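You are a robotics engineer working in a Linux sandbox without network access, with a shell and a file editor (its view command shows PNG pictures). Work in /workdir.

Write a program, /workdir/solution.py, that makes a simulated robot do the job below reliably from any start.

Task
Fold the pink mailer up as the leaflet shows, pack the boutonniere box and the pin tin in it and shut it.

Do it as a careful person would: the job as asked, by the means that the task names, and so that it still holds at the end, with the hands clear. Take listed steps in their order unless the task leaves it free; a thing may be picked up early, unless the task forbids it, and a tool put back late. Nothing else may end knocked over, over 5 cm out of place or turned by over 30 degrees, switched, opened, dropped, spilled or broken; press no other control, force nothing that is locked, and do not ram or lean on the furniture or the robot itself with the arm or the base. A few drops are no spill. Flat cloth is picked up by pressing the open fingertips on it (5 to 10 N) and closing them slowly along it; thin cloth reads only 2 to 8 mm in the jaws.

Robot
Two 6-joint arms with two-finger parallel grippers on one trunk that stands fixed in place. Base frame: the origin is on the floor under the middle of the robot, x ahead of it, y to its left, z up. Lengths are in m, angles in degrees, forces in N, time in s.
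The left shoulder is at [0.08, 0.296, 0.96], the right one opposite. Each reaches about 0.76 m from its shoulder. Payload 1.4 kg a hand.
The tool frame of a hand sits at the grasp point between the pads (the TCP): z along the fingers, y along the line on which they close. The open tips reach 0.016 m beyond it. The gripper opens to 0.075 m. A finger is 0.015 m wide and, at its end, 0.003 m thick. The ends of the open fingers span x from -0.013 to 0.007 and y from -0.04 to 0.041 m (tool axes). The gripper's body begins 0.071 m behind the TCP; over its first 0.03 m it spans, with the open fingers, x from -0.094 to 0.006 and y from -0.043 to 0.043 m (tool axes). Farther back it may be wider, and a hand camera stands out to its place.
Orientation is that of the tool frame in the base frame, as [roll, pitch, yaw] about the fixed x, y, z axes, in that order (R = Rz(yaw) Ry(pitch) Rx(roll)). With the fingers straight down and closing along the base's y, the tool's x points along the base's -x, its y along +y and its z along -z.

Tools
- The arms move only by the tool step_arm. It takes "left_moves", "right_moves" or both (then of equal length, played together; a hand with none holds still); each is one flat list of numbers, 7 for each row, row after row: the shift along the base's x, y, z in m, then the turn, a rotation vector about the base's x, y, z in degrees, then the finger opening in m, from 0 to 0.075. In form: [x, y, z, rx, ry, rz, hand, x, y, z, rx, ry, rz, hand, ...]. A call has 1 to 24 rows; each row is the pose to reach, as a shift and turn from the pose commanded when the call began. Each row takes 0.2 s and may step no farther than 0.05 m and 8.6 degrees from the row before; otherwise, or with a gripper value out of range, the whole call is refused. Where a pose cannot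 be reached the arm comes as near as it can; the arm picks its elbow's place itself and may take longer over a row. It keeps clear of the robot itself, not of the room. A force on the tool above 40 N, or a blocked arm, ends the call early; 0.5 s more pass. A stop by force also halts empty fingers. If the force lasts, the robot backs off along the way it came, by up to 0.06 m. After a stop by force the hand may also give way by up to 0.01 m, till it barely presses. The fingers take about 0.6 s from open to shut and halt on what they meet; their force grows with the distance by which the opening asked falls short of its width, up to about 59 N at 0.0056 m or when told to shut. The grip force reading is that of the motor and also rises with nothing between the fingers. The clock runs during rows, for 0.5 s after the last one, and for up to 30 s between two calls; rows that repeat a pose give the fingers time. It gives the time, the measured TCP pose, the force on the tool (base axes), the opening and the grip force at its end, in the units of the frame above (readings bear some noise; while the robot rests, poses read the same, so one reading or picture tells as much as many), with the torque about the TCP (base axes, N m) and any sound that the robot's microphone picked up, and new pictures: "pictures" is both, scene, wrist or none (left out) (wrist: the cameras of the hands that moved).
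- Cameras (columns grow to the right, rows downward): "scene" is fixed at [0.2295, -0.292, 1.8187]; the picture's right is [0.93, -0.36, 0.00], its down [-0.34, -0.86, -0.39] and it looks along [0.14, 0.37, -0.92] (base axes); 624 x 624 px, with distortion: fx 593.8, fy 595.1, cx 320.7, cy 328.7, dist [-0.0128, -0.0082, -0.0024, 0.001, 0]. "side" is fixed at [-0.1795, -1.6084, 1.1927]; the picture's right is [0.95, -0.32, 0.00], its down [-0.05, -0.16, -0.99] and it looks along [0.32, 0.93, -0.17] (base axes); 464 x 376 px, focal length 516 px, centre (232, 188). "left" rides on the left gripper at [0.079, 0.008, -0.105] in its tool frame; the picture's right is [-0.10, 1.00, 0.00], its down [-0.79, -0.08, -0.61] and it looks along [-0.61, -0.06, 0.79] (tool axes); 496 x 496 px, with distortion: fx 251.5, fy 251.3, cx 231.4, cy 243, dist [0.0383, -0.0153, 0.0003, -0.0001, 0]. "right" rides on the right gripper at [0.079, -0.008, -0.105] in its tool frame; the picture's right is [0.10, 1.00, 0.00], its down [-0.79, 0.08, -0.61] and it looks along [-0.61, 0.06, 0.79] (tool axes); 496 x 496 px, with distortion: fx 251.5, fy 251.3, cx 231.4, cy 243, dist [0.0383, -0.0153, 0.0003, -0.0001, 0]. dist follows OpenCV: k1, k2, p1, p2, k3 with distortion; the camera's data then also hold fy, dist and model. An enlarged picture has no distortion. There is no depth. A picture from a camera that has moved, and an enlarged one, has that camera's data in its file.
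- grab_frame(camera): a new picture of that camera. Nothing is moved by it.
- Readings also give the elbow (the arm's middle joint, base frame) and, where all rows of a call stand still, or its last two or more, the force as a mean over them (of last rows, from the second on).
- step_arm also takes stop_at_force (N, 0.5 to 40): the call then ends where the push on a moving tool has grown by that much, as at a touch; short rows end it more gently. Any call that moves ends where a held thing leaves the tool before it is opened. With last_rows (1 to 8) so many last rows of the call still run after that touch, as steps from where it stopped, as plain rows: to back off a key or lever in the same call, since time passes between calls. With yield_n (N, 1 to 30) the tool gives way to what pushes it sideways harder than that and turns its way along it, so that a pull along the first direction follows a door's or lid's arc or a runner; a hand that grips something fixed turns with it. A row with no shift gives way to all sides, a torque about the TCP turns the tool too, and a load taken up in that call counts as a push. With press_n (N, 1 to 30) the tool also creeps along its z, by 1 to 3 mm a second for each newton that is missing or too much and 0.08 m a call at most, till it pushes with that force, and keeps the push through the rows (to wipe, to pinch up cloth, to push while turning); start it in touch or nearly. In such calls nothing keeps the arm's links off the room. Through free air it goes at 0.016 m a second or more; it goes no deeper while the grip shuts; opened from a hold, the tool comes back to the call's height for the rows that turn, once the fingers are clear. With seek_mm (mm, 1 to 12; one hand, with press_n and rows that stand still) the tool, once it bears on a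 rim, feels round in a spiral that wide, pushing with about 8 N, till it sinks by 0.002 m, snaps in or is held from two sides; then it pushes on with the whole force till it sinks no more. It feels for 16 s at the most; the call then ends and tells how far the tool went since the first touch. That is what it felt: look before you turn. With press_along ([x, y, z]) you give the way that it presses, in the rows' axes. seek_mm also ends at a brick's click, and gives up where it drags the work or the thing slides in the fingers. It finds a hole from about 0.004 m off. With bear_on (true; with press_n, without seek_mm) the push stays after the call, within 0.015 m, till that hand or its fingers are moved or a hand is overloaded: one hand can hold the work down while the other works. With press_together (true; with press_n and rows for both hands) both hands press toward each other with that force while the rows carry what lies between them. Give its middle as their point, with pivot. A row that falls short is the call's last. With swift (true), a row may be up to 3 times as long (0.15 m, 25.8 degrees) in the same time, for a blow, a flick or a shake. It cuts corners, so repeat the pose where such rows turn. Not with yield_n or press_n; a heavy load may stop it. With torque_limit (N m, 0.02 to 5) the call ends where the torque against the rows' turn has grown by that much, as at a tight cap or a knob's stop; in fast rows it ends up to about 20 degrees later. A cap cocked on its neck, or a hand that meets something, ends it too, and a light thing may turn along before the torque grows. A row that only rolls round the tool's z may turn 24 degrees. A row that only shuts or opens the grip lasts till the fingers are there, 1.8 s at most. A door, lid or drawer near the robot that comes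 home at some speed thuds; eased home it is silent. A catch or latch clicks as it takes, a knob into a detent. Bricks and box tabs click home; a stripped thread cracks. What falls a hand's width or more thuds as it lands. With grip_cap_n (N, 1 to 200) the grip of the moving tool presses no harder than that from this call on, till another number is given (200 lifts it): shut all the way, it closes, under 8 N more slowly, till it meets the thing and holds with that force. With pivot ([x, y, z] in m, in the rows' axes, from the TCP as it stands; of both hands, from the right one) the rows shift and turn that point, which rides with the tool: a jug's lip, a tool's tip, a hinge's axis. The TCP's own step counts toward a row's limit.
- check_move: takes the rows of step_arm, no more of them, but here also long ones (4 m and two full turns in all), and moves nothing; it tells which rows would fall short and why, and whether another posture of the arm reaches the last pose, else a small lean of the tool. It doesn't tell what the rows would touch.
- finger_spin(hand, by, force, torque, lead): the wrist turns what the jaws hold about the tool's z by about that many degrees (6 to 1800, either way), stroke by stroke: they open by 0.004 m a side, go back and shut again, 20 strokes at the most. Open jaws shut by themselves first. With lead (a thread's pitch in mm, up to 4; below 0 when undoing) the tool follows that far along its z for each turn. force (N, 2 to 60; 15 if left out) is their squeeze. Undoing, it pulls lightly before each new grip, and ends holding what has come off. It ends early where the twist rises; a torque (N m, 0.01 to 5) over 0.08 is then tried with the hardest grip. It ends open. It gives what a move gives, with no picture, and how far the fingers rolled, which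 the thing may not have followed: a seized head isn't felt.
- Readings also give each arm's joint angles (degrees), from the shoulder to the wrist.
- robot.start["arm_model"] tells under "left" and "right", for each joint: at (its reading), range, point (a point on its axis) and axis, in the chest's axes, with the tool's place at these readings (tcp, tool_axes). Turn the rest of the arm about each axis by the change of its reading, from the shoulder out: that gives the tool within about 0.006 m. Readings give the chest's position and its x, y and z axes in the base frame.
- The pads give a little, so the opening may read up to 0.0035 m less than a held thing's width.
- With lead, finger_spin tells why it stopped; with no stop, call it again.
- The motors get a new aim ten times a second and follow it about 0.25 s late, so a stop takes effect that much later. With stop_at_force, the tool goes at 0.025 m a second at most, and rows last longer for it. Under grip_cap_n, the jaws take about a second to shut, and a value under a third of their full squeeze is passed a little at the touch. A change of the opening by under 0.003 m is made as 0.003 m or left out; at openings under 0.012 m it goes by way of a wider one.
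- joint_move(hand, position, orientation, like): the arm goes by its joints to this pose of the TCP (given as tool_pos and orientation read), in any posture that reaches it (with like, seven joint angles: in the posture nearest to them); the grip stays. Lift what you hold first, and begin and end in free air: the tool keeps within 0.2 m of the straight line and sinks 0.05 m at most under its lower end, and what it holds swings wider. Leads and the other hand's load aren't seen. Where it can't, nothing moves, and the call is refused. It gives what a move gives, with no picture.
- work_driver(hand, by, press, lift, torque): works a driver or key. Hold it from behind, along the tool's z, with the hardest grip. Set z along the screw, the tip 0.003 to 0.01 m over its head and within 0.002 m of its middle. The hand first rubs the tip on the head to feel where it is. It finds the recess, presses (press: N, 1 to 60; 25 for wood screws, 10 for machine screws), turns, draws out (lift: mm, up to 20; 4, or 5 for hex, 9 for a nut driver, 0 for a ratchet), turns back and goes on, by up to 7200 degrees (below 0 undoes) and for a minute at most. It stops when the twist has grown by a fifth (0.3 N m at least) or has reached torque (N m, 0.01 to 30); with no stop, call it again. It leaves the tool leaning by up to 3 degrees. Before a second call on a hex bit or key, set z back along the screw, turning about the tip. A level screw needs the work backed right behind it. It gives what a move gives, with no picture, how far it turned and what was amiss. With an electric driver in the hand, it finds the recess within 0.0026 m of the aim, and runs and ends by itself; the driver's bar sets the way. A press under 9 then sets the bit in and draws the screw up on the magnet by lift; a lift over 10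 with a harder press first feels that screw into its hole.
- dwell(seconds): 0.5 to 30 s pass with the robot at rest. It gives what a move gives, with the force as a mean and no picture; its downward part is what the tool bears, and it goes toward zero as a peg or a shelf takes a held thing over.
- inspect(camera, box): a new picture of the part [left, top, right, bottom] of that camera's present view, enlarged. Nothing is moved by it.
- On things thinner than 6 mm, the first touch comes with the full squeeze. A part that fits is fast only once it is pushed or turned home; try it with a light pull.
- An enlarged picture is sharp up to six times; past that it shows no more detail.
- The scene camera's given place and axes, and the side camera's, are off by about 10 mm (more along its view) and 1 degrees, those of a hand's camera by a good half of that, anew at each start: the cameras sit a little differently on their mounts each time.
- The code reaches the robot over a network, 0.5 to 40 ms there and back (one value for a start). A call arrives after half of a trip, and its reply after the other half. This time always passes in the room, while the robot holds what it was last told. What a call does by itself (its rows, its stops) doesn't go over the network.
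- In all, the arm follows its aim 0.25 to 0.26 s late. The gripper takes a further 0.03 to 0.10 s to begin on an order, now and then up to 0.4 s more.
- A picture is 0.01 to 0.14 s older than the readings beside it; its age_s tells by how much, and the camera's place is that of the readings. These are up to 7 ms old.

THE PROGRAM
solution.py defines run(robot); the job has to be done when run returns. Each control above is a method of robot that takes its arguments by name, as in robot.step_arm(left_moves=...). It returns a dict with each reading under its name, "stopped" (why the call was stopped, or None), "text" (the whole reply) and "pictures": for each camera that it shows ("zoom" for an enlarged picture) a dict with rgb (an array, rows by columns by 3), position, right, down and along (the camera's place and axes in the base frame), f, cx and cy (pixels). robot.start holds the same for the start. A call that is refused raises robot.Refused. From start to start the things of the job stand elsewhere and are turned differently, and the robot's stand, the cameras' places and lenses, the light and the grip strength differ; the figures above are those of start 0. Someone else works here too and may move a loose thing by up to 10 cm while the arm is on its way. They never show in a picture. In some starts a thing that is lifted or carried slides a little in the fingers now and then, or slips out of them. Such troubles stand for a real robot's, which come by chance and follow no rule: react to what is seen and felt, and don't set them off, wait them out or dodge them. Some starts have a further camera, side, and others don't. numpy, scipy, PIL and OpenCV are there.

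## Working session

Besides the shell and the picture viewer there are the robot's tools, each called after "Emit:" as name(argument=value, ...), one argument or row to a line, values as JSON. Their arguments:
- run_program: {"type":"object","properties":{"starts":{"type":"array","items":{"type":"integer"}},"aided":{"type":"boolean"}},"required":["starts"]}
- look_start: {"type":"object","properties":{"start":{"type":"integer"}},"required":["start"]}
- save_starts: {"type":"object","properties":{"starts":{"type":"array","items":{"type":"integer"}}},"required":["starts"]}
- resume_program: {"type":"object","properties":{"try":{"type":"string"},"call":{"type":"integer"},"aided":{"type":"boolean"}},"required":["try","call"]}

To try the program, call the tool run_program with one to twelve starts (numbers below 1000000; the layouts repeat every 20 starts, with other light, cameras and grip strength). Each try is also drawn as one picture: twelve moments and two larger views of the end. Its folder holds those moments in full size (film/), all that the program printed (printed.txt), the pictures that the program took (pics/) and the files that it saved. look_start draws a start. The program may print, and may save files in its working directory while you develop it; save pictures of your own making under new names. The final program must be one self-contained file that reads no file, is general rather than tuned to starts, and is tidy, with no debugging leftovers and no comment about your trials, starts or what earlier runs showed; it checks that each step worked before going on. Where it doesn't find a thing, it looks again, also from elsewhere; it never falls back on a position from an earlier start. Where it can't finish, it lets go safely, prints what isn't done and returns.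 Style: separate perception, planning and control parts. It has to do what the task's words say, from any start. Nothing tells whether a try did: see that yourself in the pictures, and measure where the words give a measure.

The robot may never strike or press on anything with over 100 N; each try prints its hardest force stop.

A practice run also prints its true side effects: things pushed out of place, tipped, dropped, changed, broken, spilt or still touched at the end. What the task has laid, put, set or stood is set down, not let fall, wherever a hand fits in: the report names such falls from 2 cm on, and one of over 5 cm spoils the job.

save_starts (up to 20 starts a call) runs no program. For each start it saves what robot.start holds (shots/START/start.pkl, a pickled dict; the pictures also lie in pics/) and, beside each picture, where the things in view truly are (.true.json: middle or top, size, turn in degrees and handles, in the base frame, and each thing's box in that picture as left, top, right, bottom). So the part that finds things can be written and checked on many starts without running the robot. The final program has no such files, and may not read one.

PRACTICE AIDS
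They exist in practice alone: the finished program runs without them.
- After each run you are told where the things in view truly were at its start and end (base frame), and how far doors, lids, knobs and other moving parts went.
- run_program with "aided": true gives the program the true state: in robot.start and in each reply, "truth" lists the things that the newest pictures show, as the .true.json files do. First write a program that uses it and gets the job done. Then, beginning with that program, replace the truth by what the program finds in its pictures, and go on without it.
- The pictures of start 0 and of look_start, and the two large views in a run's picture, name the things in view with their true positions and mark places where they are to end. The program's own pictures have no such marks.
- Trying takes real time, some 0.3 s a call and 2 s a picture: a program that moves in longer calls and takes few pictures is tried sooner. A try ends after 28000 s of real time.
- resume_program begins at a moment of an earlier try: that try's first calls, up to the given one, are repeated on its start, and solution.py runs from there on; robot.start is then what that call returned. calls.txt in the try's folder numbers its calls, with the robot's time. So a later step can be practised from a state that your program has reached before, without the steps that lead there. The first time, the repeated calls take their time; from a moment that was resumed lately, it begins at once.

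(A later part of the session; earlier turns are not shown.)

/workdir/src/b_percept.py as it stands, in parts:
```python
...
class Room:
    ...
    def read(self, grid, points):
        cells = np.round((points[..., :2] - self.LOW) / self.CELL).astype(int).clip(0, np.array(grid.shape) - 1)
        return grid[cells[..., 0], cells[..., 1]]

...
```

```bash
cd /workdir && sed -n 1,677p src/b_percept.py | cut -c1-200 | head -c 29000
```

```text
from a_models import *

# ======================================================================================
# Perception
# ======================================================================================


def read_arm(reply, hand):
    """Joint angles, TCP and tool axes as the motors report them."""
    roll, pitch, yaw = reply[hand + "_orientation"]
    return (np.array(reply[hand + "_joint angles"])[Chain.MOVING],
            np.array(reply[hand + "_tool_pos"]) * 1000, rz(yaw) @ ry(pitch) @ rx(roll))


def sample(image, uv):
    uv = np.asarray(uv, np.float32)
    grid = uv if uv.ndim == 3 else uv[:, None]
    values = cv2.remap(image, grid[..., 0], grid[..., 1], cv2.INTER_LINEAR)
    return values if uv.ndim == 3 else values[:, 0]


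class View:
    """One picture with its lens, its colour classes and the readings beside it."""

    def __init__(self, camera, picture, reply):
        self.hand = camera if camera in SIDE else None
        self.arm = read_arm(reply, camera) if self.hand else None
        self.width = reply[camera + "_width"] * 1000 if self.hand else None
        self.given = (np.array(picture["position"]) * 1000,
                      rotation(rotvec(np.array([picture[k] for k in ("right", "down", "along")], float).T)))
        self.position, self.axes = self.given
        self.focal = vec(picture["f"], picture.get("fy", picture["f"]))
        self.centre = vec(picture["cx"], picture["cy"])
        self.distortion = picture.get("dist", [0] * 5)
        self.size = vec(*picture["rgb"].shape[1::-1])
        self.rgb = cv2.GaussianBlur(picture["rgb"].astype(np.float32), (0, 0), 0.7)
        r, g, b = cv2.split(self.rgb)
        total = r + g + b + 30
        self.magenta = r + b - 2 * g
        self.pink = np.clip((self.magenta / total - 0.035) / 0.08, 0, 1)
        self.wood = np.clip(((g - b) / total - 0.035) / 0.04, 0, 1) * (1 - self.pink)
        known = self.pink + self.wood > 0.7
        self.light = total / (np.median(total[known]) if known.any() else total.mean())
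        plain = np.clip(1 - 1.5 * (self.pink + self.wood), 0, 1)
        self.robot = plain * np.clip((0.72 - self.light) / 0.1, 0, 1) if self.hand else plain
        table = self.wood > 0.7 if (self.wood > 0.7).any() else total > 0
        self.blue = (b + 10) / (np.median(b[table]) + 10)
        self.bare = self.wood * ((g - b) / total > 0.62 * np.median(((g - b) / total)[table]))
        self.warm = np.clip(1 + ((r - g) / total - np.median(((r - g) / total)[table])) / 0.08, -0.3, 1.1)
        self.white = np.clip((self.blue - 1.25) / 0.35, 0, 1) * (1 - self.pink)

    def carried(self, reply):
        """This view's lens at the place to which the hand has since carried it."""
        view = copy(self)
        if self.hand:
            view.arm = read_arm(reply, self.hand)
            turn = view.arm[2] @ self.arm[2].T
            view.given = view.arm[1] + turn @ (self.given[0] - self.arm[1]), turn @ self.given[1]
        return view

    def local(self, points):
        return (np.atleast_2d(points) - self.position) @ self.axes

    def project(self, points):
        """Pixels of points; those behind the camera or far off its axis land outside."""
        d = self.local(points)
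        x, y = (d[:, :2] / np.maximum(d[:, 2:], 1e-3)).clip(-2, 2).T
        k1, k2, p1, p2, k3 = self.distortion
        r = np.minimum(x * x + y * y, 3)
        gain = 1 + r * (k1 + r * (k2 + r * k3))
        bent = np.c_[x * gain + 2 * p1 * x * y + p2 * (r + 2 * x * x),
                     y * gain + p1 * (r + 2 * y * y) + 2 * p2 * x * y]
        return self.centre + self.focal * bent

    def holds(self, uv, border=3):
        return ((uv > border) & (uv < self.size - 1 - border)).all(-1)

    def pull(self, points, normals):
        """How each point's pixel moves along its normal per mm of the point's motion."""
        d = self.local(points)
        n = normals * self.focal / d[:, 2:]
        return np.c_[n, -(n * d[:, :2]).sum(1) / d[:, 2]] @ self.axes.T

    def from_above(self, image, xs, ys, z=TABLE):
        """An image resampled on a level grid; rows follow x and columns y."""
        grid = np.stack(np.broadcast_arrays(xs[:, None], ys[None], z), -1)
        return sample(image, self.project(grid.reshape(-1, 3)).reshape(len(xs), len(ys), 2))

    def cast(self, points, z=TABLE):
        """Where the rays through points meet a level plane."""
        rays = points - self.position
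        return (self.position + rays * ((z - self.position[2]) / rays[:, 2:]))[:, :2]


class Outline:
    """Sample points on the card's cut edges and folds, and which of them a camera sees."""

    SPACING = 4.5

    def __init__(self):
        rows, self.bounds = [], []
        for index, (name, (parent, _, _, corners)) in enumerate(PANELS.items()):
            a = np.array(corners, float)
            b = np.roll(a, -1, 0)
            out = (b - a)[:, ::-1] * [1, -1] / norm(b - a, 1)[:, None]
            out *= np.sign(((a - a.mean(0)) * out).sum(1))[:, None]
            self.bounds.append((out, (a * out).sum(1)))
            children = [k for k in HINGES if PANELS[k][0] == name]
            for p, q, n in zip(a, b, out):
                fold = parent is not None and self._along(name, p, q)
                if any(self._along(k, p, q) for k in children):
                    continue
                count = int((norm(q - p) - 3) / self.SPACING)
                for u in (np.arange(count) + 1) / (count + 1):
                    point = p + (q - p) * u
                    if not self._irregular(name, point):
                        rows.append((*point, CARD / 2, *n, 0, index, fold))
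        rows = np.array(rows, float)
        self.points, self.out = rows[:, :3], rows[:, 3:6]
        self.panel, self.fold = rows[:, 6].astype(int), rows[:, 7] > 0
        self.parent = np.array([NAMES.index(PANELS[k][0] or "base") for k in NAMES])[self.panel]
        self.moved_by = np.array([[h in lineage(k) for h in HINGES] for k in NAMES])

    @staticmethod
    def _along(hinge, p, q):
        return all(abs((c - PIVOT[hinge][:2]) @ PANELS[hinge][2]) < 0.1 for c in (p, q))

    @staticmethod
    def _irregular(name, point):
        """The thumb notch and the tabs, which the convex outlines leave out."""
        x, y = np.abs(point)
        return (name == "F" and x > 120 and y < 14) or (name[-1] == "I" and y > 222 and 17 < x < 43)

    def _hits(self, frames, eye, points, skip, margin):
        """For each ray from the eye through a point: the nearest panel hit, as a part of the way."""
        nearest = np.full(len(points), np.inf)
        for index, ((R, t), (normals, offsets)) in enumerate(zip(frames, self.bounds)):
            start, rays = (eye - t) @ R, (points - eye) @ R
            for z in (0.0, CARD):
                part = (z - start[2]) / np.where(np.abs(rays[:, 2]) < 1e-6, 1e-6, rays[:, 2])
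                flat = start[:2] + part[:, None] * rays[:, :2]
                inside = (flat @ normals.T < offsets + margin).all(1) & (part > 0)
                inside &= (skip != index).all(0)
                nearest = np.where(inside, np.minimum(nearest, part), nearest)
        return nearest

    def edges(self, frames, view, panels=None):
        """Where the picture should step from pink to not pink: points, pixels, the way of the
        step, the width of the cut edge beyond it in pixels, and each point's panel."""
        pick = np.ones(len(self.panel), bool) if panels is None else np.isin(self.panel, panels)
        panel, parent, fold = self.panel[pick], self.parent[pick], self.fold[pick]
        Rs, ts = (np.array(part) for part in zip(*frames))
        mid = np.einsum("nij,nj->ni", Rs[panel], self.points[pick]) + ts[panel]
        out, up = np.einsum("nij,nj->ni", Rs[panel], self.out[pick]), Rs[panel, :, 2]
        to_eye = view.position - mid
        distance = norm(to_eye, 1)
        scale = view.focal[0] / distance
        across = np.cross(np.cross(out, up), to_eye)
        across /= norm(across, 1)[:, None] + 1e-9
        face, cut = (up * to_eye).sum(1), (out * to_eye).sum(1)
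        across *= np.sign((across * out).sum(1) + 1e-9)[:, None]
        band = CARD * np.abs((across * up).sum(1)) * scale * (cut > 0) * ~fold
        face_seen = np.abs((across * out).sum(1)) * scale > 0.06
        half = np.sign(face)[:, None] * up * CARD / 2
        rounds = fold & (face * (Rs[parent, :, 2] * to_eye).sum(1) < 0)

        near = np.where(fold[:, None], mid + across * CARD / 2, mid + half)
        far = mid - half
        skip = np.array([panel, np.where(fold, parent, panel)])
        hidden = self._hits(frames, view.position, near, skip, 1.5) < 1 - 5 / distance
        beyond = np.where((band > 0)[:, None], far, near) + across * (1.5 / scale)[:, None]
        backed = self._hits(frames, view.position, beyond, skip, 0.0)
        hidden |= backed < 1 - 5 / distance
        backed = np.isfinite(backed)
        first = ~hidden & face_seen & (~fold | rounds) & ((band > 1.2) | ~backed)
        second = ~hidden & (band > 1.8) & backed

        points = np.vstack([near[first], far[second]])
        ways = np.vstack([across[first], -across[second]])
        along = np.cross(out, up)
        uv = view.project(points)
        tangent = view.project(points + np.vstack([along[first], along[second]])) - uv
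        normals = tangent[:, ::-1] * [1, -1] / (norm(tangent, 1)[:, None] + 1e-9)
        normals *= np.sign(((view.project(points + ways) - uv) * normals).sum(1))[:, None]
        keep = view.holds(uv) & (view.local(points)[:, 2] > 40)
        keep &= norm(tangent, 1) > 0.25 * np.r_[scale[first], scale[second]]
        found = points, uv, normals, np.r_[band[first], band[second]], np.r_[panel[first], panel[second]]
        return [part[keep] for part in found]


def find_steps(view, uv, normals, band, reach):
    """Search along each normal for a step from pink; gives offsets and whether one was found."""
    offsets = np.arange(-np.ceil(reach.max()) - 3, np.ceil(reach.max()) + 3.1, 0.5)
    line = uv[:, None] + normals[:, None] * offsets[None, :, None]
    pink, magenta = sample(view.pink, line), sample(view.magenta, line)
    offsets, line = offsets[6:-6], line[:, 6:-6]
    inner = (pink[:, :-12] + pink[:, 2:-10] + pink[:, 4:-8]) / 3
    outer = np.minimum(pink[:, 8:-4], pink[:, 10:-2])
    slope = (magenta[:, 5:-7] - magenta[:, 7:-5]) / (np.abs(magenta[:, 2:-10]) + 12)
    past = line + normals[:, None] * (band[:, None, None] + 4)
    valid = (inner > 0.6) & (outer < 0.6) & (sample(view.robot, past) < 0.5) & view.holds(line)
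    ratio = offsets[None] / reach[:, None]
    score = np.where(valid & (np.abs(ratio) <= 1), (inner - outer) * slope.clip(0, 0.8) * (1 - 0.5 * ratio ** 2), 0)
    best = score.argmax(1).clip(1, len(offsets) - 2)
    rows = np.arange(len(best))
    a, b, c = (slope[rows, best + i] for i in (-1, 0, 1))
    fine = np.where(2 * b > a + c, 0.25 * (c - a) / np.maximum(2 * b - a - c, 1e-6), 0).clip(-0.5, 0.5)
    return offsets[best] + fine, score[rows, best] > 0.06


def find_fingertip(view, uv, radius=20, zoom=4):
    """The top of the dark finger near a pixel, if it stands out from what is behind it."""
    u, v = np.round(uv).astype(int)
    patch = cv2.resize(view.light[v - radius:v + 2 * radius, u - radius:u + radius], None,
                       fx=zoom, fy=zoom, interpolation=cv2.INTER_CUBIC)
    dark, bright = np.percentile(patch[-10 * zoom:], 15), np.median(patch[:zoom * radius])
    labels = cv2.connectedComponents((patch < (dark + bright) / 2).astype(np.uint8))[1]
    if bright < 1.4 * dark or not labels[-1].any():
        return None
    rows, columns = np.nonzero(labels == np.bincount(labels[-1][labels[-1] > 0]).argmax())
    if rows.min() == 0:
        return None
    column = columns[rows < rows.min() + 2 * zoom].mean()
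    return vec(u - radius + (column + 0.5) / zoom - 0.5, v - radius + rows.min() / zoom - 0.5)


class Belief:
    """Iterated Kalman filter over the mailer's pose and hinges, the scene camera's pose and,
    for each arm, its camera mount, joint offsets, sag, footing and a local remainder."""

    POSE, HINGE, SCENE = slice(0, 3), slice(3, 19), slice(19, 25)
    ARM = {LEFT: 25, RIGHT: 55}
    LOCAL = vec(0.7, 0.7, 0.7, 0.18, 0.18, 0.18)

    def __init__(self, chains):
        self.chains, self.outline, self.faces = chains, Outline(), [face_points(k) for k in NAMES]
        arm = np.r_[[4] * 3, [0.6] * 3, [1.7] * 6, [0.3, 0.3, 0.3, 0.6, 0.6, 0.6], [3] * 3, [0.4] * 3, self.LOCAL]
        spread = np.r_[50, 50, 20, [0.05] * 16, [10] * 3, [0.8] * 3, arm, arm]
        self.x, self.P = np.zeros(len(spread)), np.diag(spread ** 2)
        self.seen_at = {hand: chain.rest for hand, chain in chains.items()}

    def clone(self):
        twin = copy(self)
        twin.adopt(self)
        return twin

    def adopt(self, other):
        self.x, self.P, self.seen_at = other.x.copy(), other.P.copy(), dict(other.seen_at)

    # ---- what is believed

    @property
    def angles(self):
        return dict(zip(HINGES, self.x[self.HINGE]))

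    @property
    def pose(self):
        return self.x[self.POSE].copy()

    def frames(self, x):
        angles, heading, origin = dict(zip(HINGES, x[self.HINGE])), rz(x[2]), vec(x[0], x[1], TABLE)
        return [(heading @ R, origin + heading @ t) for R, t in (panel_frame(angles, k) for k in NAMES)]

    def _parts(self, hand, x):
        return x[self.ARM[hand]:self.ARM[hand] + 30].reshape(5, 6)

    def _nearness(self, hand, q):
        return np.exp(-norm(q - self.seen_at[hand]) / 40)

    def true_tool(self, hand, q, p, R, x=None):
        """Where the tool really is when the motors read q, p and R."""
        chain = self.chains[hand]
        _, offsets, sag, footing, local = self._parts(hand, self.x if x is None else x)
        p, R = chain.shifted(q, offsets + sag * chain.weight(q), p, R)
        local = local * self._nearness(hand, q)
        lean = rotation(footing[3:])
        p = chain.points[0] + lean @ (p - chain.points[0]) + footing[:3] + local[:3]
        return p, rotation(local[3:]) @ lean @ R

    def command(self, hand, goal, goal_axes, q=None, rounds=3):
        """What the motors must read for the tool to be truly at a pose: joint angles, TCP and axes."""
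        p, R = goal, goal_axes
        for _ in range(rounds):
            q = self.chains[hand].inverse(p, R, q)[0]
            true, true_axes = self.true_tool(hand, q, p, R)
            p, R = p + goal - true, goal_axes @ true_axes.T @ R
        return q, p, R

    def place(self, view, x=None):
        """Give a view its believed pose; returns how that pose (shift, turn in rad) follows the state."""
        x = self.x if x is None else x
        position, axes = view.given
        G, radian = np.zeros((6, len(x))), np.pi / 180
        if view.hand is None:
            view.position, view.axes = position + x[self.SCENE][:3], rotation(x[self.SCENE][3:]) @ axes
            G[:, self.SCENE] = np.diag([1, 1, 1, radian, radian, radian])
            return G
        q, p, R = view.arm
        chain, mount = self.chains[view.hand], self._parts(view.hand, x)[0]
        tool, tool_axes = self.true_tool(view.hand, q, p, R, x)
        view.position = tool + tool_axes @ (R.T @ (position - p) + mount[:3])
        view.axes = tool_axes @ rotation(mount[3:]) @ R.T @ axes

        def turns(about, spin):
            return np.vstack([np.cross(spin, view.position - about).T, spin.T]) * radian

        def shifts(ways):
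            return np.vstack([ways, np.zeros((3, 3))])

        joints = turns(*chain.forward(q)[2:])
        G[:, self.ARM[view.hand]:self.ARM[view.hand] + 30] = np.hstack([
            shifts(tool_axes), turns(view.position, tool_axes.T), joints, joints * chain.weight(q),
            shifts(np.eye(3)), turns(chain.points[0], np.eye(3)), shifts(np.eye(3)), turns(tool, np.eye(3))])
        return G

    # ---- what the robot's own actions are expected to change

    def _reset(self, index, value, spread):
        self.P[index, :] = self.P[:, index] = 0
        self.x[index], self.P[index, index] = value, spread ** 2

    def expect(self, hinge, angle, spread):
        self._reset(3 + HINGES.index(hinge), angle, spread)

    def expect_pose(self, pose, shift, turn):
        for index, (value, spread) in enumerate(zip(pose, (shift, shift, turn))):
            self._reset(index, value, spread)

    def loosen(self, shift=0.0, turn=0.0, **hinges):
        self.P[self.POSE, self.POSE] += np.diag([shift ** 2, shift ** 2, turn ** 2])
        for hinge, spread in hinges.items():
            index = 3 + HINGES.index(hinge)
            self.P[index, index] += spread ** 2

    def spread(self, hinge):
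        index = 3 + HINGES.index(hinge)
        return np.sqrt(self.P[index, index])

    def _renew_local(self, view, loaded, keep):
        part = slice(self.ARM[view.hand] + 24, self.ARM[view.hand] + 30)
        self.x[part] *= keep
        self.P[part, :] *= keep
        self.P[:, part] *= keep
        self.P[part, part] += np.diag((self.LOCAL * (4 if loaded else 1)) ** 2) * (1 - keep ** 2)
        self.seen_at[view.hand] = view.arm[0]

    # ---- measurements

    def _model(self, view, x, panels=None):
        """The expected edges in a view and their Jacobian."""
        G, frames = self.place(view, x), self.frames(x)
        points, uv, normals, band, panel = self.outline.edges(frames, view, panels)
        pull = view.pull(points, normals)
        J = -np.hstack([pull, np.cross(points - view.position, pull)]) @ G
        J[:, :2] += pull[:, :2]
        J[:, 2] += np.radians(np.cross(points - [x[0], x[1], 0], pull)[:, 2])
        for i, (hinge, (R, t)) in enumerate(zip(HINGES, frames[1:])):
            lever = np.cross(points - R @ PIVOT[hinge] - t, pull) @ (R @ AXIS[hinge])
            J[:, 3 + i] += np.radians(lever) * self.outline.moved_by[panel, i]
        return uv, normals, band, J, norm(pull, 1)

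    def see(self, view, loaded=False, panels=None):
        """Fit the card's edges in a view. Returns the share of the expected edges that was
        found; a fit that finds too few is dropped."""
        if view.hand:
            self._renew_local(view, loaded, 0.0 if loaded else 0.9 * self._nearness(view.hand, view.arm[0]))
        information, x, P = np.linalg.inv(self.P), self.x.copy(), self.P
        share, widest = 0.0, None
        for step in range(8):
            uv, normals, band, J, scale = self._model(view, x, panels)
            if len(uv) < 12:
                share = 0.0
                break
            doubt = np.sqrt(np.einsum("ni,ij,nj->n", J, self.P, J)).clip(0, 20)
            reach = np.maximum(2.6 * doubt * 0.6 ** step, 2.5 + 0.6 * scale)
            widest = reach.max() / (2.5 + 0.6 * scale.max())
            offsets, found = find_steps(view, uv, normals, band, reach)
            noise, dx = np.hypot(0.35, 0.3 * scale), np.zeros(len(x))
            for tighten in (1, 0.6, 0.35, 0.2):
                tolerance = np.maximum(reach * tighten * 0.6, 1.3 * noise)
                weight = found / (1 + ((offsets - J @ dx) / tolerance) ** 2) ** 2
                weight /= 8 * np.maximum(noise, tolerance / 3) ** 2
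                P = np.linalg.inv(information + J.T @ (J * weight[:, None]))
                dx = P @ (J.T @ (weight * offsets) - information @ (x - self.x))
            x += dx
            good = found & (np.abs(offsets - J @ dx) < 2.5 * noise)
            free = sample(view.robot, uv + normals * (band[:, None] + 4)) < 0.5
            share = good.sum() / max((free | good).sum(), 20)
            if widest <= 1 and np.abs(J @ dx).max() < 1.5:
                break
        if share > 0.4:
            self.x, self.P = x, (P + P.T) / 2
        self.place(view)
        if loaded:
            self._renew_local(view, False, 0.0)
        return share

    def _support(self, views, x, names):
        """How strongly the views show the named panels where the state x puts them."""
        frames, panels, support = self.frames(x), [NAMES.index(k) for k in names], 0.0
        faces = np.vstack([self.faces[i] @ frames[i][0].T + frames[i][1] for i in panels])
        for view in views:
            points, uv, normals, band, _ = self.outline.edges(frames, view, panels)
            if len(uv):
                reach = 1.5 + 2.2 * norm(view.pull(points, normals), 1)
                offsets, found = find_steps(view, uv, normals, band, reach)
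                free = sample(view.robot, uv + normals * (band[:, None] + 4)) < 0.5
                support += (found * (1 - 0.6 * (offsets / reach) ** 2)).sum() - 0.3 * (free & ~found).sum()
            uv = view.project(faces)
            uv = uv[view.holds(uv)]
            if len(uv):
                support -= 1.5 * (sample(view.pink, uv) + sample(view.robot, uv) < 0.35).sum()
        return support

    def update(self, views, doubtful):
        """Take in views of the mailer. Each doubtful hinge is first tried at all the angles
        that it may have, so that the fit starts near the right one. Returns the views' shares."""
        if doubtful:
            trial = self.clone()
            firm = [i for i, k in enumerate(NAMES) if not set(lineage(k)) & set(doubtful)]
            for view in views:
                trial.see(view, panels=firm)
            for view in views:
                trial.place(view)
            for hinge in sorted(doubtful, key=HINGES.index):
                index, (low, high) = 3 + HINGES.index(hinge), doubtful[hinge]
                names = [k for k in NAMES if [h for h in lineage(k) if h in doubtful][-1:] == [hinge]]
                angles, scores = np.arange(low, high + 1, 2.0), []
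                for trial.x[index] in angles:
                    surprise = abs(trial.x[index] - self.x[index]) / self.spread(hinge)
                    scores.append(trial._support(views, trial.x, names) - 1.5 * min(surprise, 4))
                trial.x[index] = angles[np.argmax(scores)]
                self.expect(hinge, trial.x[index], 3)
        return [self.see(view) for view in views]

    def see_fingertips(self, views):
        """Tie a hand's camera to its fingers, from views with the jaws open."""
        hand, errors = views[0].hand, []
        for view in views:
            self.place(view)
            tool, axes = self.true_tool(hand, *view.arm)
            tips = tool + np.array([(6, s * (view.width / 2 + 1.2), TIP) for s in (-1, 1)]) @ axes.T
            expected = view.project(tips)
            found = [find_fingertip(view, uv) for uv in expected]
            errors.append([np.full(2, np.nan) if f is None else f - e for f, e in zip(found, expected)])
        errors = np.array(errors).reshape(len(views), 4)
        if np.isnan(errors).all(0).any():
            return False
        tips = tips.repeat(2, 0)
        pull = view.pull(tips, np.tile(np.eye(2), (2, 1)))
        J = np.zeros((4, len(self.x)))
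        J[:, self.ARM[hand]:self.ARM[hand] + 6] = -np.hstack(
            [pull @ axes, np.radians(np.cross(tips - view.position, pull)) @ axes])
        gain = self.P @ J.T @ np.linalg.inv(J @ self.P @ J.T + 0.35 ** 2 * np.eye(4))
        self.x, self.P = self.x + gain @ np.nanmedian(errors, 0), self.P - gain @ J @ self.P
        return True

    def search(self, view, turns):
        """Find the mailer anywhere on the table by its silhouette, at the headings given.
        Returns its pose and how much of the silhouette is pink."""
        self.place(view)
        cell, half = 4.0, 85
        xs, ys = np.arange(-200, 1100, cell), np.arange(-650, 800, cell)
        evidence = view.from_above(view.pink - view.wood, xs, ys)
        best = (-np.inf, None)
        for heading in turns:
            x = self.x.copy()
            x[2] = heading
            shape = np.zeros((2 * half + 1, 2 * half + 1), np.float32)
            for (R, t), panel in zip(self.frames(x), PANELS.values()):
                corners = view.cast(np.array([(*c, CARD) for c in panel[3]]) @ R.T + t)
                cells = ((corners - x[:2]) / cell + half)[:, ::-1]
                cv2.fillConvexPoly(shape, np.round(cells * 16).astype(np.int32), 1.0, shift=4)
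            _, score, _, (j, i) = cv2.minMaxLoc(cv2.matchTemplate(evidence, shape, cv2.TM_CCORR))
            if score / shape.sum() > best[0]:
                best = (score / shape.sum(), vec(xs[i + half], ys[j + half], heading))
        return best[1], best[0]


def find_thing(view, thing, middle, span, floor=0.0):
    """Look for the box or the tin within span of a place, on the table or on the mailer's floor.
    Returns its x, y and yaw, or None."""
    cell, half = 2.0, 17 if thing.round else 33
    xs, ys = (np.arange(c - r - half * cell, c + r + half * cell, cell) for c, r in zip(middle, span))
    white, warm, light, ground = (
        view.from_above(image, xs, ys, TABLE + floor + thing.height)
        for image in (view.white, view.warm, view.light, view.pink if floor else view.wood))
    grid, best = np.moveaxis(np.mgrid[-half:half + 1, -half:half + 1], 0, -1) * cell, (0.0, None)

    def mean(image, mask):
        return cv2.matchTemplate(image, (mask / mask.sum()).astype(np.float32), cv2.TM_CCORR)

    def likeness(image, pattern):
        return cv2.matchTemplate(image, pattern.astype(np.float32), cv2.TM_CCOEFF_NORMED).clip(0, 1)

    for yaw in [0] if thing.round else range(-90, 90, 6):
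        if thing.round:
            out = norm(grid, 2) - thing.width / 2
            match = likeness(warm, out > 0) * likeness(light, np.interp(out, [-5, -2, 2], [0, 1.3, 0.8]))
            match = np.sqrt(match) * (1 - mean(warm.clip(0, 1), out < -4))
        else:
            out = (np.abs(grid @ rz(yaw)[:2, :2]) - [thing.length / 2, thing.width / 2]).max(2)
            match = mean(white, out < -2) - mean(white, (out > 3) & (out < 12))
        match *= 0.3 + 0.7 * mean(ground, (out > 6) & (out < 16))
        _, score, _, (j, i) = cv2.minMaxLoc(match)
        if score > best[0]:
            best = (score, vec(xs[i + half], ys[j + half], yaw))
    need = 0.4 if view.hand or floor else 0.48 if thing.round else 0.6
    return fit_thing(view, thing, best[1], floor) if best[0] > need else None


def fit_thing(view, thing, pose, floor):
    """Refine a thing's place on the steps in brightness at its edges."""
    if thing.round:
        (outer, out), inner = thing.rim(), thing.rim(-3.5)[0]
        points, ways = np.vstack([outer, inner]) + thing.height * UP, np.vstack([out, -out])
    else:
        rim, out = thing.rim()
        seen = ((to_local(pose, view.position) - rim) * out).sum(1) > 60
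        points, ways = np.vstack([rim + thing.height * UP, rim[seen]]), np.vstack([out, out[seen]])
    for step in (3.0, 1.5, 0.5):
        tries = [pose + step * vec(i, j, k) for i in range(-3, 4) for j in range(-3, 4)
                 for k in ([0] if thing.round else (-1, 0, 1))]
        sides = [view.project(np.vstack([to_world(p, points + ways * d + floor * UP) for p in tries]))
                 for d in (-1 - step / 2, 1 + step / 2)]
        bright, dim = (sample(view.blue, uv) for uv in sides)
        pose = tries[(bright - dim).clip(-0.2, 0.8).reshape(len(tries), -1).sum(1).argmax()]
    return pose


class Room:
    """A map of the table from the scene camera. Wherever a ray ends on bare wood, it is free."""

    CELL, LOW, HIGH = 4.0, vec(0, -560), vec(960, 720)
    TALLEST, FLOWER_HEADS, LEAFLET_SLOPE = 165.0, 135.0, 0.52

    def __init__(self, view, covers):
        """covers: convex sets of points for what lies on the table and is known already."""
        self.view = view
        self.xs, self.ys = (np.arange(low, high, self.CELL) for low, high in zip(self.LOW, self.HIGH))
        bare = cv2.morphologyEx(self.bare_at(TABLE, covers), cv2.MORPH_OPEN, np.ones((3, 3), np.uint8))
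        rack = np.zeros_like(bare)
        for low, high in self.flowers(covers):
            self.paint(rack, view.cast(np.array([(x, y, z) for x in (low[0], high[0]) for y in (low[1], high[1])
                                                 for z in (TABLE, TABLE + self.FLOWER_HEADS)])))
        rack = cv2.morphologyEx(rack, cv2.MORPH_CLOSE, np.ones((13, 13), np.uint8)) > 0
        _, labels, stats, _ = cv2.connectedComponentsWithStats(bare)
        self.bare = labels == 1 + stats[1:, cv2.CC_STAT_AREA].argmax()
        self.right = np.median(self.ys[self.bare[self.bare.sum(1) > 100].argmax(1)])
        self.front = np.median(self.xs[self.bare[:, self.bare.sum(0) > 60].argmax(0)])
        beyond = (self.xs[:, None] < self.front + 20) | (self.ys[None] < self.right + 20)
        self.bare &= ~rack
        self.distance = self.distances(self.bare | beyond & ~rack)

    def bare_at(self, z, covers):
        """The cells of a level plane through which bare wood or a known thing is seen."""
        bare = (self.view.from_above(self.view.bare, self.xs, self.ys, z) > 0.3).astype(np.uint8)
        for points in covers:
            self.paint(bare, self.view.cast(points, z), 10)
        return cv2.morphol
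```

```bash
cd /workdir && python3 - <<'E'
s=open('src/b_percept.py').read()
print(s[28800:])
E
cat clear.py t_bl.py t_hold.py; cat wrap.py; cat ed.py; cat lg.sh l2.sh
```

```text
 (self.view.from_above(self.view.bare, self.xs, self.ys, z) > 0.3).astype(np.uint8)
        for points in covers:
            self.paint(bare, self.view.cast(points, z), 10)
        return cv2.morphologyEx(bare, cv2.MORPH_CLOSE, np.ones((3, 3), np.uint8))

    def flowers(self, covers):
        """The rack looks like the table, but its flowers tell where it is: a square for each head."""
        z = TABLE + self.FLOWER_HEADS
        seen = self.view.from_above(np.ones_like(self.view.bare), self.xs, self.ys, z) > 0.9
        blobs = cv2.connectedComponentsWithStats((seen & (self.bare_at(z, covers) == 0)).astype(np.uint8))[2]
        for column, row, wide, high, area in blobs[1:]:
            size = self.CELL * vec(high, wide)
            middle = self.LOW + self.CELL * vec(row - 0.5, column - 0.5) + size / 2
            if middle[1] > 320 and 20 < area < 400:
                yield middle - np.maximum(size / 2 + 3, 28), middle + np.maximum(size / 2 + 3, 28)

    def distances(self, free):
        """Signed distance of each cell from what is not free."""
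        inside, outside_ = (cv2.distanceTransform(m.astype(np.uint8), cv2.DIST_L2, 5) for m in (free, ~free))
        return (inside - outside_) * self.CELL

    def paint(self, grid, points, grow=0.0):
        cells = np.round((points[:, :2] - self.LOW) / self.CELL).astype(np.int32)[:, ::-1]
        hull = cv2.convexHull(np.ascontiguousarray(cells))
        cv2.fillConvexPoly(grid, hull, 1)
        cv2.polylines(grid, [hull], True, 1, max(1, int(2 * grow / self.CELL)))

    def read(self, grid, points):
        cells = np.round((points[..., :2] - self.LOW) / self.CELL).astype(int).clip(0, np.array(grid.shape) - 1)
        return grid[cells[..., 0], cells[..., 1]]

    def clearance(self, points):
        """How far points stay from the rack, the flowers, the leaflet and all that is unseen."""
        seen = self.read(self.distance, self.view.cast(points))
        lean = np.where(points[:, 0] > 540, self.LEAFLET_SLOPE, 0) * (points[:, 2] - TABLE)
        below = self.read(self.distance, points - np.outer(lean, [1, 0, 0]))
        above = np.where(points[:, 1] > 330, points[:, 2] - TABLE - self.TALLEST, -np.inf)
        return np.maximum(np.maximum(seen, below), above)


class Mishap(Exception):
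    """Something went otherwise than planned; the robot can back off, look and try again."""


class Lost(Mishap):
    """The pictures do not fit the belief."""


class Eyes:
    """Takes pictures and hands them to the belief."""

    def __init__(self, robot, belief):
        self.robot, self.belief, self.fixed = robot, belief, set()
        self.lenses = {name: View(name, robot.start["pictures"][name], robot.start) for name in ("scene", *SIDE)}

    def whole(self, camera, reply):
        """A new picture; reply holds the latest readings."""
        view = View(camera, self.robot.grab_frame(camera=camera)["pictures"][camera], reply)
        self.belief.place(view)
        return view

    def close(self, camera, points, reply):
        """A picture that is enlarged round some points, as far as that gains anything."""
        lens = self.lenses[camera].carried(reply)
        self.belief.place(lens)
        uv, size = lens.project(points).clip(0, lens.size), lens.size.min()
        half = max(np.ptp(uv, axis=0).max() * 0.55 + 14, size / 10)
        if half > 0.4 * size:
            return self.whole(camera, reply)
        u, v = ((uv.min(0) + uv.max(0)) / 2).clip(half, lens.size - half)
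        box = [int(u - half), int(v - half), int(u + half), int(v + half)]
        view = View(camera, self.robot.inspect(camera=camera, box=box)["pictures"]["zoom"], reply)
        self.belief.place(view)
        return view

    def look(self, reply, cameras, shift, doubts):
        """Bring the belief up to date. shift: how far the mailer may have slid; doubts: for
        hinges that were worked, the angle expected and the lowest and highest possible.
        Returns the views."""
        belief, angles = self.belief, self.belief.angles
        loose = [k for k in HINGES if k not in self.fixed and any(abs(angles[j]) > 4 for j in lineage(k))]
        belief.loosen(shift, shift / 2, **dict.fromkeys(loose, 0.5 + min(shift, 2) / 2))
        for hinge, (angle, low, high) in doubts.items():
            belief.expect(hinge, angle, (high - low) / 8)
        ranges, prior = {k: doubt[1:] for k, doubt in doubts.items()}, belief.clone()
        views = [self.close(camera, card_points(belief.pose, belief.angles), reply) for camera in cameras]
        if belief.update(views, ranges)[0] < (0.3 if views[0].hand else 0.75):
            self.rethink(prior, [self.whole("scene", reply), *(view for view in views if view.hand)], ranges, loose)
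        for view in views:
            belief.place(view)
        return views

    def rethink(self, prior, views, ranges, loose):
        """The pictures fit badly. Seek the mailer afresh, and try its hinges over wider ranges:
        first those of the walls and the lid, then those of the flaps."""
        def fitted(start, doubtful):
            rival = start.clone()
            rival.update(views, doubtful)
            return rival

        def merit(rival):
            shares = [rival.clone().see(view) for view in views]
            return (shares[0] + np.mean(shares)) / 2 + 0.05 * (rival is self.belief)

        def widened(hinges):
            low, high = ({k: pick(prior.angles[k] + reach, *ranges.get(k, [prior.angles[k]])) for k in hinges}
                         for pick, reach in ((min, -44), (max, 30)))
            return {k: (low[k], min(high[k], 130)) for k in hinges}

        moved, doubted = prior.clone(), {*loose, *ranges}
        for turns in (np.arange(-45, 46, 5), np.arange(-6, 7, 2)):
            moved.expect_pose(moved.search(views[0], moved.pose[2] + turns)[0], 10, 4)
        prior.loosen(5, 3)
        walls = doubted & {"B", "L", "F", "lO", "rO"}
        best = max(self.belief, fitted(prior, widened(walls)), fitted(moved, ranges), fitted(moved, widened(walls)),
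                   key=merit)
        best = max(best, fitted(best, widened(doubted - walls - {"lT", "rT"})), key=merit)
        if merit(best) < 0.45:
            self.belief.adopt(prior)
            raise Lost("the mailer is not where it should be")
        self.belief.adopt(best)

from h2 import *
def sdf(P,w):
    """P: points in tool axes, mm, origin tip centre"""
    x,y,d=P[:,0],np.abs(P[:,1]),-P[:,2]
    def box(*c):
        c=np.array(c); return np.where(c.max(0)>0,np.linalg.norm(np.maximum(c,0),axis=0),c.max(0))
    fl=np.interp(d,[0,40,58],[6,46,94]); th=np.interp(d,[0,28,70],[2,7,25])
    sl=np.where(d<40,.707,np.where(d<58,.35,1)); y1=y-w/2
    fin=box(x-6,(-x-fl)*sl,-y1,(y1-th)*.95,-d,d-82)
    return np.min([fin,box(x-6,-94-x,y-42,80-d,d-105),box(np.hypot(x+44,y)-32,105-d,d-260),box(-44-x,x-70,y-8,138-d,d-152),box(65-x,x-105,y-20,118-d,d-152)],0)
PTS={}
for k,v in PAN.items():
    poly=np.array(v[3]); E=[]
    for a,b in zip(poly,np.roll(poly,-1,0)): E+=list(np.linspace(a,b,int(np.linalg.norm(b-a)/1.5)+2))
    g=np.mgrid[poly[:,0].min():poly[:,0].max():3,poly[:,1].min():poly[:,1].max():3].reshape(2,-1).T
    p=np.vstack([E,g[inpoly(poly,g)]]); PTS[k]=np.vstack([np.c_[p,np.full(len(p),z)] for z in (0,3)])
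def gaps(A,tip,RR,w=0,f=0,lim=12):
    Fr=frames(A); c=np.array(tip,float)-RR@[0,f*w/2,0]; out={}
    for k,(Rk,t) in Fr.items():
        P=(PTS[k]@Rk.T+t-c)@RR; s=sdf(P,w); i=s.argmin()
        if s[i]<lim: out[k]=f'{s[i]:.0f}@d{-P[i,2]:.0f}'
    C=cloud(w)@RR.T+c
    if C[:,2].min()<lim: out['tab']=f'{C[:,2].min():.0f}'
    return out
def handgap(a,b):
    (t1,R1,w1),(t2,R2,w2)=a,b
    return min(sdf((cloud(w1)@R1.T+t1-np.array(t2))@R2,w2).min(),sdf((cloud(w2)@R2.T+t2-np.array(t1))@R1,w1).min())
def board(tip,RR,w,xc=413):
    c=cloud(w); C=c@RR.T+tip+[xc,0,730]; return (np.linalg.norm(np.maximum(np.c_[C[:,0]-150,np.abs(C[:,2]-848)-20],0),axis=1)-np.where(c[:,0]>20,10,35)).min()
ST=pickle.load(open('/workdir/shots/3/start.pkl','rb')); KK={h:Kin(ST,h) for h in (L,R)}
def ik(h,tip,RR):
    r=[ik1(h,tip,RR,x,y) for x,y in ((405,25*SG[h]),(445,-25*SG[h]))]
    return min(r,key=lambda t:-1 if 'F' in t else float(t[1:]))
def ik1(h,tip,RR,xc,yc):
    K=KK[h]; p=(np.array(tip)+[xc,yc,730])/1000-RR@[0,0,.016]; q,e=K.ik(p,RR)
    return f"m{np.minimum(q-K.lim[:,0],K.lim[:,1]-q).min():.0f}"+(f' FAIL{e*1000:.0f}' if e>1e-3 else '')
def rep(tag,A,h,tip,RR,w=0,f=0,other=None):
    c=np.array(tip,float)-RR@[0,f*w/2,0]
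    print(tag,np.round(tip).astype(int),ik(h,c,RR),f'bd{board(c,RR,w):.0f}',*( [f'hand{handgap((c,RR,w),other):.0f}'] if other else []),' '.join(f'{k}:{v}' for k,v in gaps(A,tip,RR,w,f).items()))
def rack(tip,RR,w,yc=0):
    C=cloud(w)@RR.T+tip+[415,yc,730]; return np.linalg.norm(np.maximum(np.c_[C[:,0]-420,352-C[:,1],C[:,2]-882],0),axis=1).min()
from geo import *
def aim(a,r,y,back,out,roll): return Aim(vec(56.4+r*cos(a)+7*sin(a),y,r*sin(a)-3*cos(a)),jaws_across(LEFT,back,out)@rz(roll))
def card(B,Ws=(18,30,42)): return np.vstack([cp({'B':B,'lW':w},['lW']) for w in Ws]+[cp({'B':B,'lI':27},['L','B','lBE','lI'])])
print('present')
for wall in ():
    path,bes,st=behind_lid(LEFT,wall); C=card(wall); print(wall,'entry',[round(gap(path(st).plus(0,dy,0),C)) for dy in (100,80,60,40,20,0)],'tab',round(table(bes)),'push',[round(gap(path(a),card(a),14)) for a in (wall,wall+15,75,90,120,150)])
print(aim(55,85,55,0,90,30).axes.round(2))
for wall,r,x in ((55,85,422),(25,102,370)):
  res=[]; Cs=[card(wall),card(wall-4)]
  for lag,y,back,out,roll in itertools.product((15,22,30) if wall>40 else (9,13),(55,66),(0,5,10),(48,55,62,70),(0,-12,-24,-36,-48)):
    A=aim(wall-lag,r,y,back,out,roll); t=table(A)
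    if t<4: continue
    g=min(gap(A.plus(0,dy,0),C) for dy in (70,50,30,15,0) for C in Cs); s=min(slack(LEFT,A.plus(0,dy,0),vec(x,0,0)) for dy in (0,120))
    res.append((round(min(g,t,s+5),1),'lag',lag,'y',y,'back',back,'out',out,'roll',roll,'gap',round(g),'tab',round(t),'slack',round(s)))
  for r_ in sorted(res,key=lambda r:-r[0])[:12]: print(wall,*r_)
import sys; sys.path.insert(0,'/workdir')
from dev import *; import clear, itertools
job=load('runs/070_start5/ck5.z')[0]; ch=job.belief.chains[RIGHT]; pose=vec(422,-8,0)
def blockgap(ch,q,pts):
    P,A=ch.forward(q)[2:]; a=A[4]*np.sign((P[4]-P[5])@A[4]); M=np.array([a,A[3],np.cross(a,A[3])]); d=np.abs((pts-P[4])@M.T-[23,0,0])-[33,29,31]
    return (norm(d.clip(0),1)+d.max(1).clip(None,0)).min()
def cp(A,names): return to_world(pose,np.vstack([on_panel(A,k,CARD_POINTS[k]) for k in names]))
lids=[cp({'B':B,'L':L,'rBE':-15},['B','L','K','rW','rBE']) for B,L in ((85,0),(93,0),(97,3))]
Fs=np.vstack([cp({'F':a,'rFE':e},['F','rFE']) for a in (100,125,150) for e in (-20,0)])
fp=front_path(LEFT,20); work=[(to_world(pose,fp(a).tip),fp(a).axes,fp(a).width) for a in (90,120,150)]
res=[]
for x,y,out,back,yaw in [(23,-38,30,10,0)]+list(itertools.product((18,26,34,42),(-38,-60,-78),(10,20,30,40,50,60),(10,18,26,34),(-30,-15,0,15,30))):
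    aim=Aim(vec(x,y,5),rz(yaw)@jaws_along(RIGHT,out,back)); p,R=aim.tool(pose); tip=p+R[:,2]*16
    f=clear.sdf((Fs-tip)@R,0).min()
    if f<0 and res: continue
    q,e=ch.inverse(p,R)
    l=[min(blockgap(ch,q,P),clear.sdf((P-tip)@R,0).min()) for P in lids]
    h=min(clear.handgap((tip,R,0),w) for w in work)
    res.append((round(min(f+4,l[1],h-20),1),x,y,out,back,yaw,'F',round(f),'lid',np.round(l),'hand',round(h),'slack',round(ch.slack(p,R))))
print(res[0])
for r in sorted(res,key=lambda r:-r[0])[:25]: print(*r)
import sys
sys.path.insert(0,'/workdir')
import dev
def run(robot):
    dev.run(robot)
"""usage: from ed import rep"""
import glob
def rep(old,new,n=1):
    hits=[(p,open(p).read()) for p in sorted(glob.glob('/workdir/src/*.py'))]; hits=[(p,s) for p,s in hits if old in s]
    c=sum(s.count(old) for _,s in hits); assert c==n or (n==0 and c>0),(c,old[:70])
    for p,s in hits: open(p,'w').write(s.replace(old,new))
def cut(a,b,new):
    """replace from the start of a up to (not including) b"""
    hits=[(p,open(p).read()) for p in sorted(glob.glob('/workdir/src/*.py'))]; hits=[(p,s) for p,s in hits if a in s]
    assert len(hits)==1 and hits[0][1].count(a)==1,(len(hits),a); p,s=hits[0]; i=s.index(a); j=s.index(b,i+len(a)) if b else len(s); open(p,'w').write(s[:i]+new+s[j:])
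#!/bin/bash
# lg.sh RUN_DIR [grep-pattern]: compact log
grep -E "${2:-.}" /workdir/runs/$1/log.txt | sed -E 's/ +/ /g; s/\[ /[/g; s/ \]/]/g; s/ cpu.*//; s/^\[([0-9]+) t[0-9]+\]/\1/; s/([0-9])\.[0-9]*([] ,])/\1\2/g; s/, /,/g' | cut -c1-${3:-170}
#!/bin/bash
# l2.sh RUN from to [extra grep -v]
./lg.sh $1 . 230 | awk -v a=$2 -v b=$3 '$1>=a && $1<=b' | grep -vE "200 ->${4:+|$4}" | sed -E 's/(lFE|lBE|rFE|rBE)=-?[0-9]+(\([-0-9?]+\))?( |$)//g; s/; the commanded pose.*//; s/\(the readings are from[^)]*\)?//g' | cut -c1-170
```

```bash
cd /workdir && cat runs/0[5-7]*/log.txt | grep NOTE | sed -E 's/^\[[^]]*\] //; s/[0-9.]+/N/g' | awk '{ $NF=""; print }' | sort | uniq -c | sort -rn | head -20 | cut -c1-300; grep -h -i "commanded pose" runs/*/printed.txt runs/*/calls.txt 2>/dev/null | sed -E 's/[0-9.]+/N/g' | sort | uniq -c | sort -rn | head -8 | cut -c1-400
```

```text
     65 NOTE None | ht hand out of reach, approached as far as the arm can: row N (row N: the arm would meet the robot's body; short by N m and N degrees) 
     36 NOTE None | ft hand out of reach, approached as far as the arm can: row N (row N: the arm would meet the robot's body; short by N m and N degrees) 
     15 NOTE (row N: the arm can't take that pose from this posture; N m and N degrees) 
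     10 NOTE heard: click, click 
      9 NOTE (row N: the arm would meet the robot's body; N m and N degrees) 
      8 NOTE stopped in row N (left hand): the force on the tool passed its limit at N N (the readings are from ol passed its limit at N N (the readings are from after the stop); the commanded pose is now the measured one 
      8 NOTE (row N: joint N at its end (N is at the shoulder); N m and N degrees) 
      4 NOTE stopped in row N (right hand): the held thing left the tool; the commanded pose is now the measured stopped in row N (right hand): the held thing left the tool; the commanded pose is now the measured one 
      3 NOTE stopped in row N (left hand): the held thing left the tool; the commanded pose is now the measured o stopped in row N (left hand): the held thing left the tool; the commanded pose is now the measured one 
      3 NOTE (row N: the arm is stretched; N m and N degrees) 
      2 NOTE stopped in row N (right hand): the force on the tool passed its limit at N N (the readings are from ol passed its limit at N N (the readings are from after the stop); the commanded pose is now the measured one 
      2 NOTE stopped in row N (left hand): the held thing left the tool; the commanded pose is now the measured o | stopped in row N (left hand): the held thing left the tool; the commanded pose is now the measured one 
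      2 NOTE None | hand out of reach, approached as far as the arm can: row N (row N: the arm would meet the robot's body; short by N m and N degrees) 
      2 NOTE None | ght hand out of reach, approached as far as the arm can: row N (row N: the arm would meet the robot's body; short by N m and N degrees) 
      2 NOTE None | eft hand out of reach, approached as far as the arm can: row N (row N: the arm would meet the robot's body; short by N m and N degrees) 
      1 NOTE stopped in row N (right hand): the force on the tool passed its limit at N N (the readings are fro ol passed its limit at N N (the readings are from after the stop); the commanded pose is now the measured one 
      1 NOTE stopped in row N (left hand): the held thing left the tool; the commanded pose is now the measured | stopped in row N (left hand): the held thing left the tool; the commanded pose is now the measured one 
      1 NOTE stopped in row N (left hand): the arm was blocked; the commanded pose is now the measured one stopped in row N (left hand): the arm was blocked; the commanded pose is now the measured one 
      1 NOTE stopped in row N (left hand): the arm was blocked (forearm on something outside); the commanded pos N (left hand): the arm was blocked (forearm on something outside); the commanded pose is now the measured one 
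      1 NOTE None | t hand out of reach, approached as far as the arm can: row N (row N: the arm would meet the robot's body; short by N m and N degrees) 
     12 NOTE stopped in row N (left hand): the force on the tool passed its limit at N N (the readings are from after the stop); the commanded pose is now the measured one
     10 NOTE stopped in row N (right hand): the force on the tool passed its limit at N N (the readings are from after the stop); the commanded pose is now the measured one
      6 NOTE stopped in row N (left hand): the held thing left the tool; the commanded pose is now the measured one
      2 NOTE stopped in row N (right hand): the held thing left the tool; the commanded pose is now the measured one
      1 UNFINISHED pack the pin tin stopped in row N (left hand): the force on the tool passed its limit at N N (the readings are from after the stop); the commanded pose is now the measured one
      1 STOP stopped in row N (left hand): the force on the tool passed its limit at N N (the readings are from after the stop); the commanded pose is now the measured one
      1 NOTE stops so far: N, the hardest at N N / stopped in row N (left hand): the force on the tool passed its limit at N N (the readings are from after the stop); the commanded pose is now the measured one
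      1 NOTE stopped in row N (left hand): the arm was blocked (arm near the robot's body); the commanded pose is now the measured one
```

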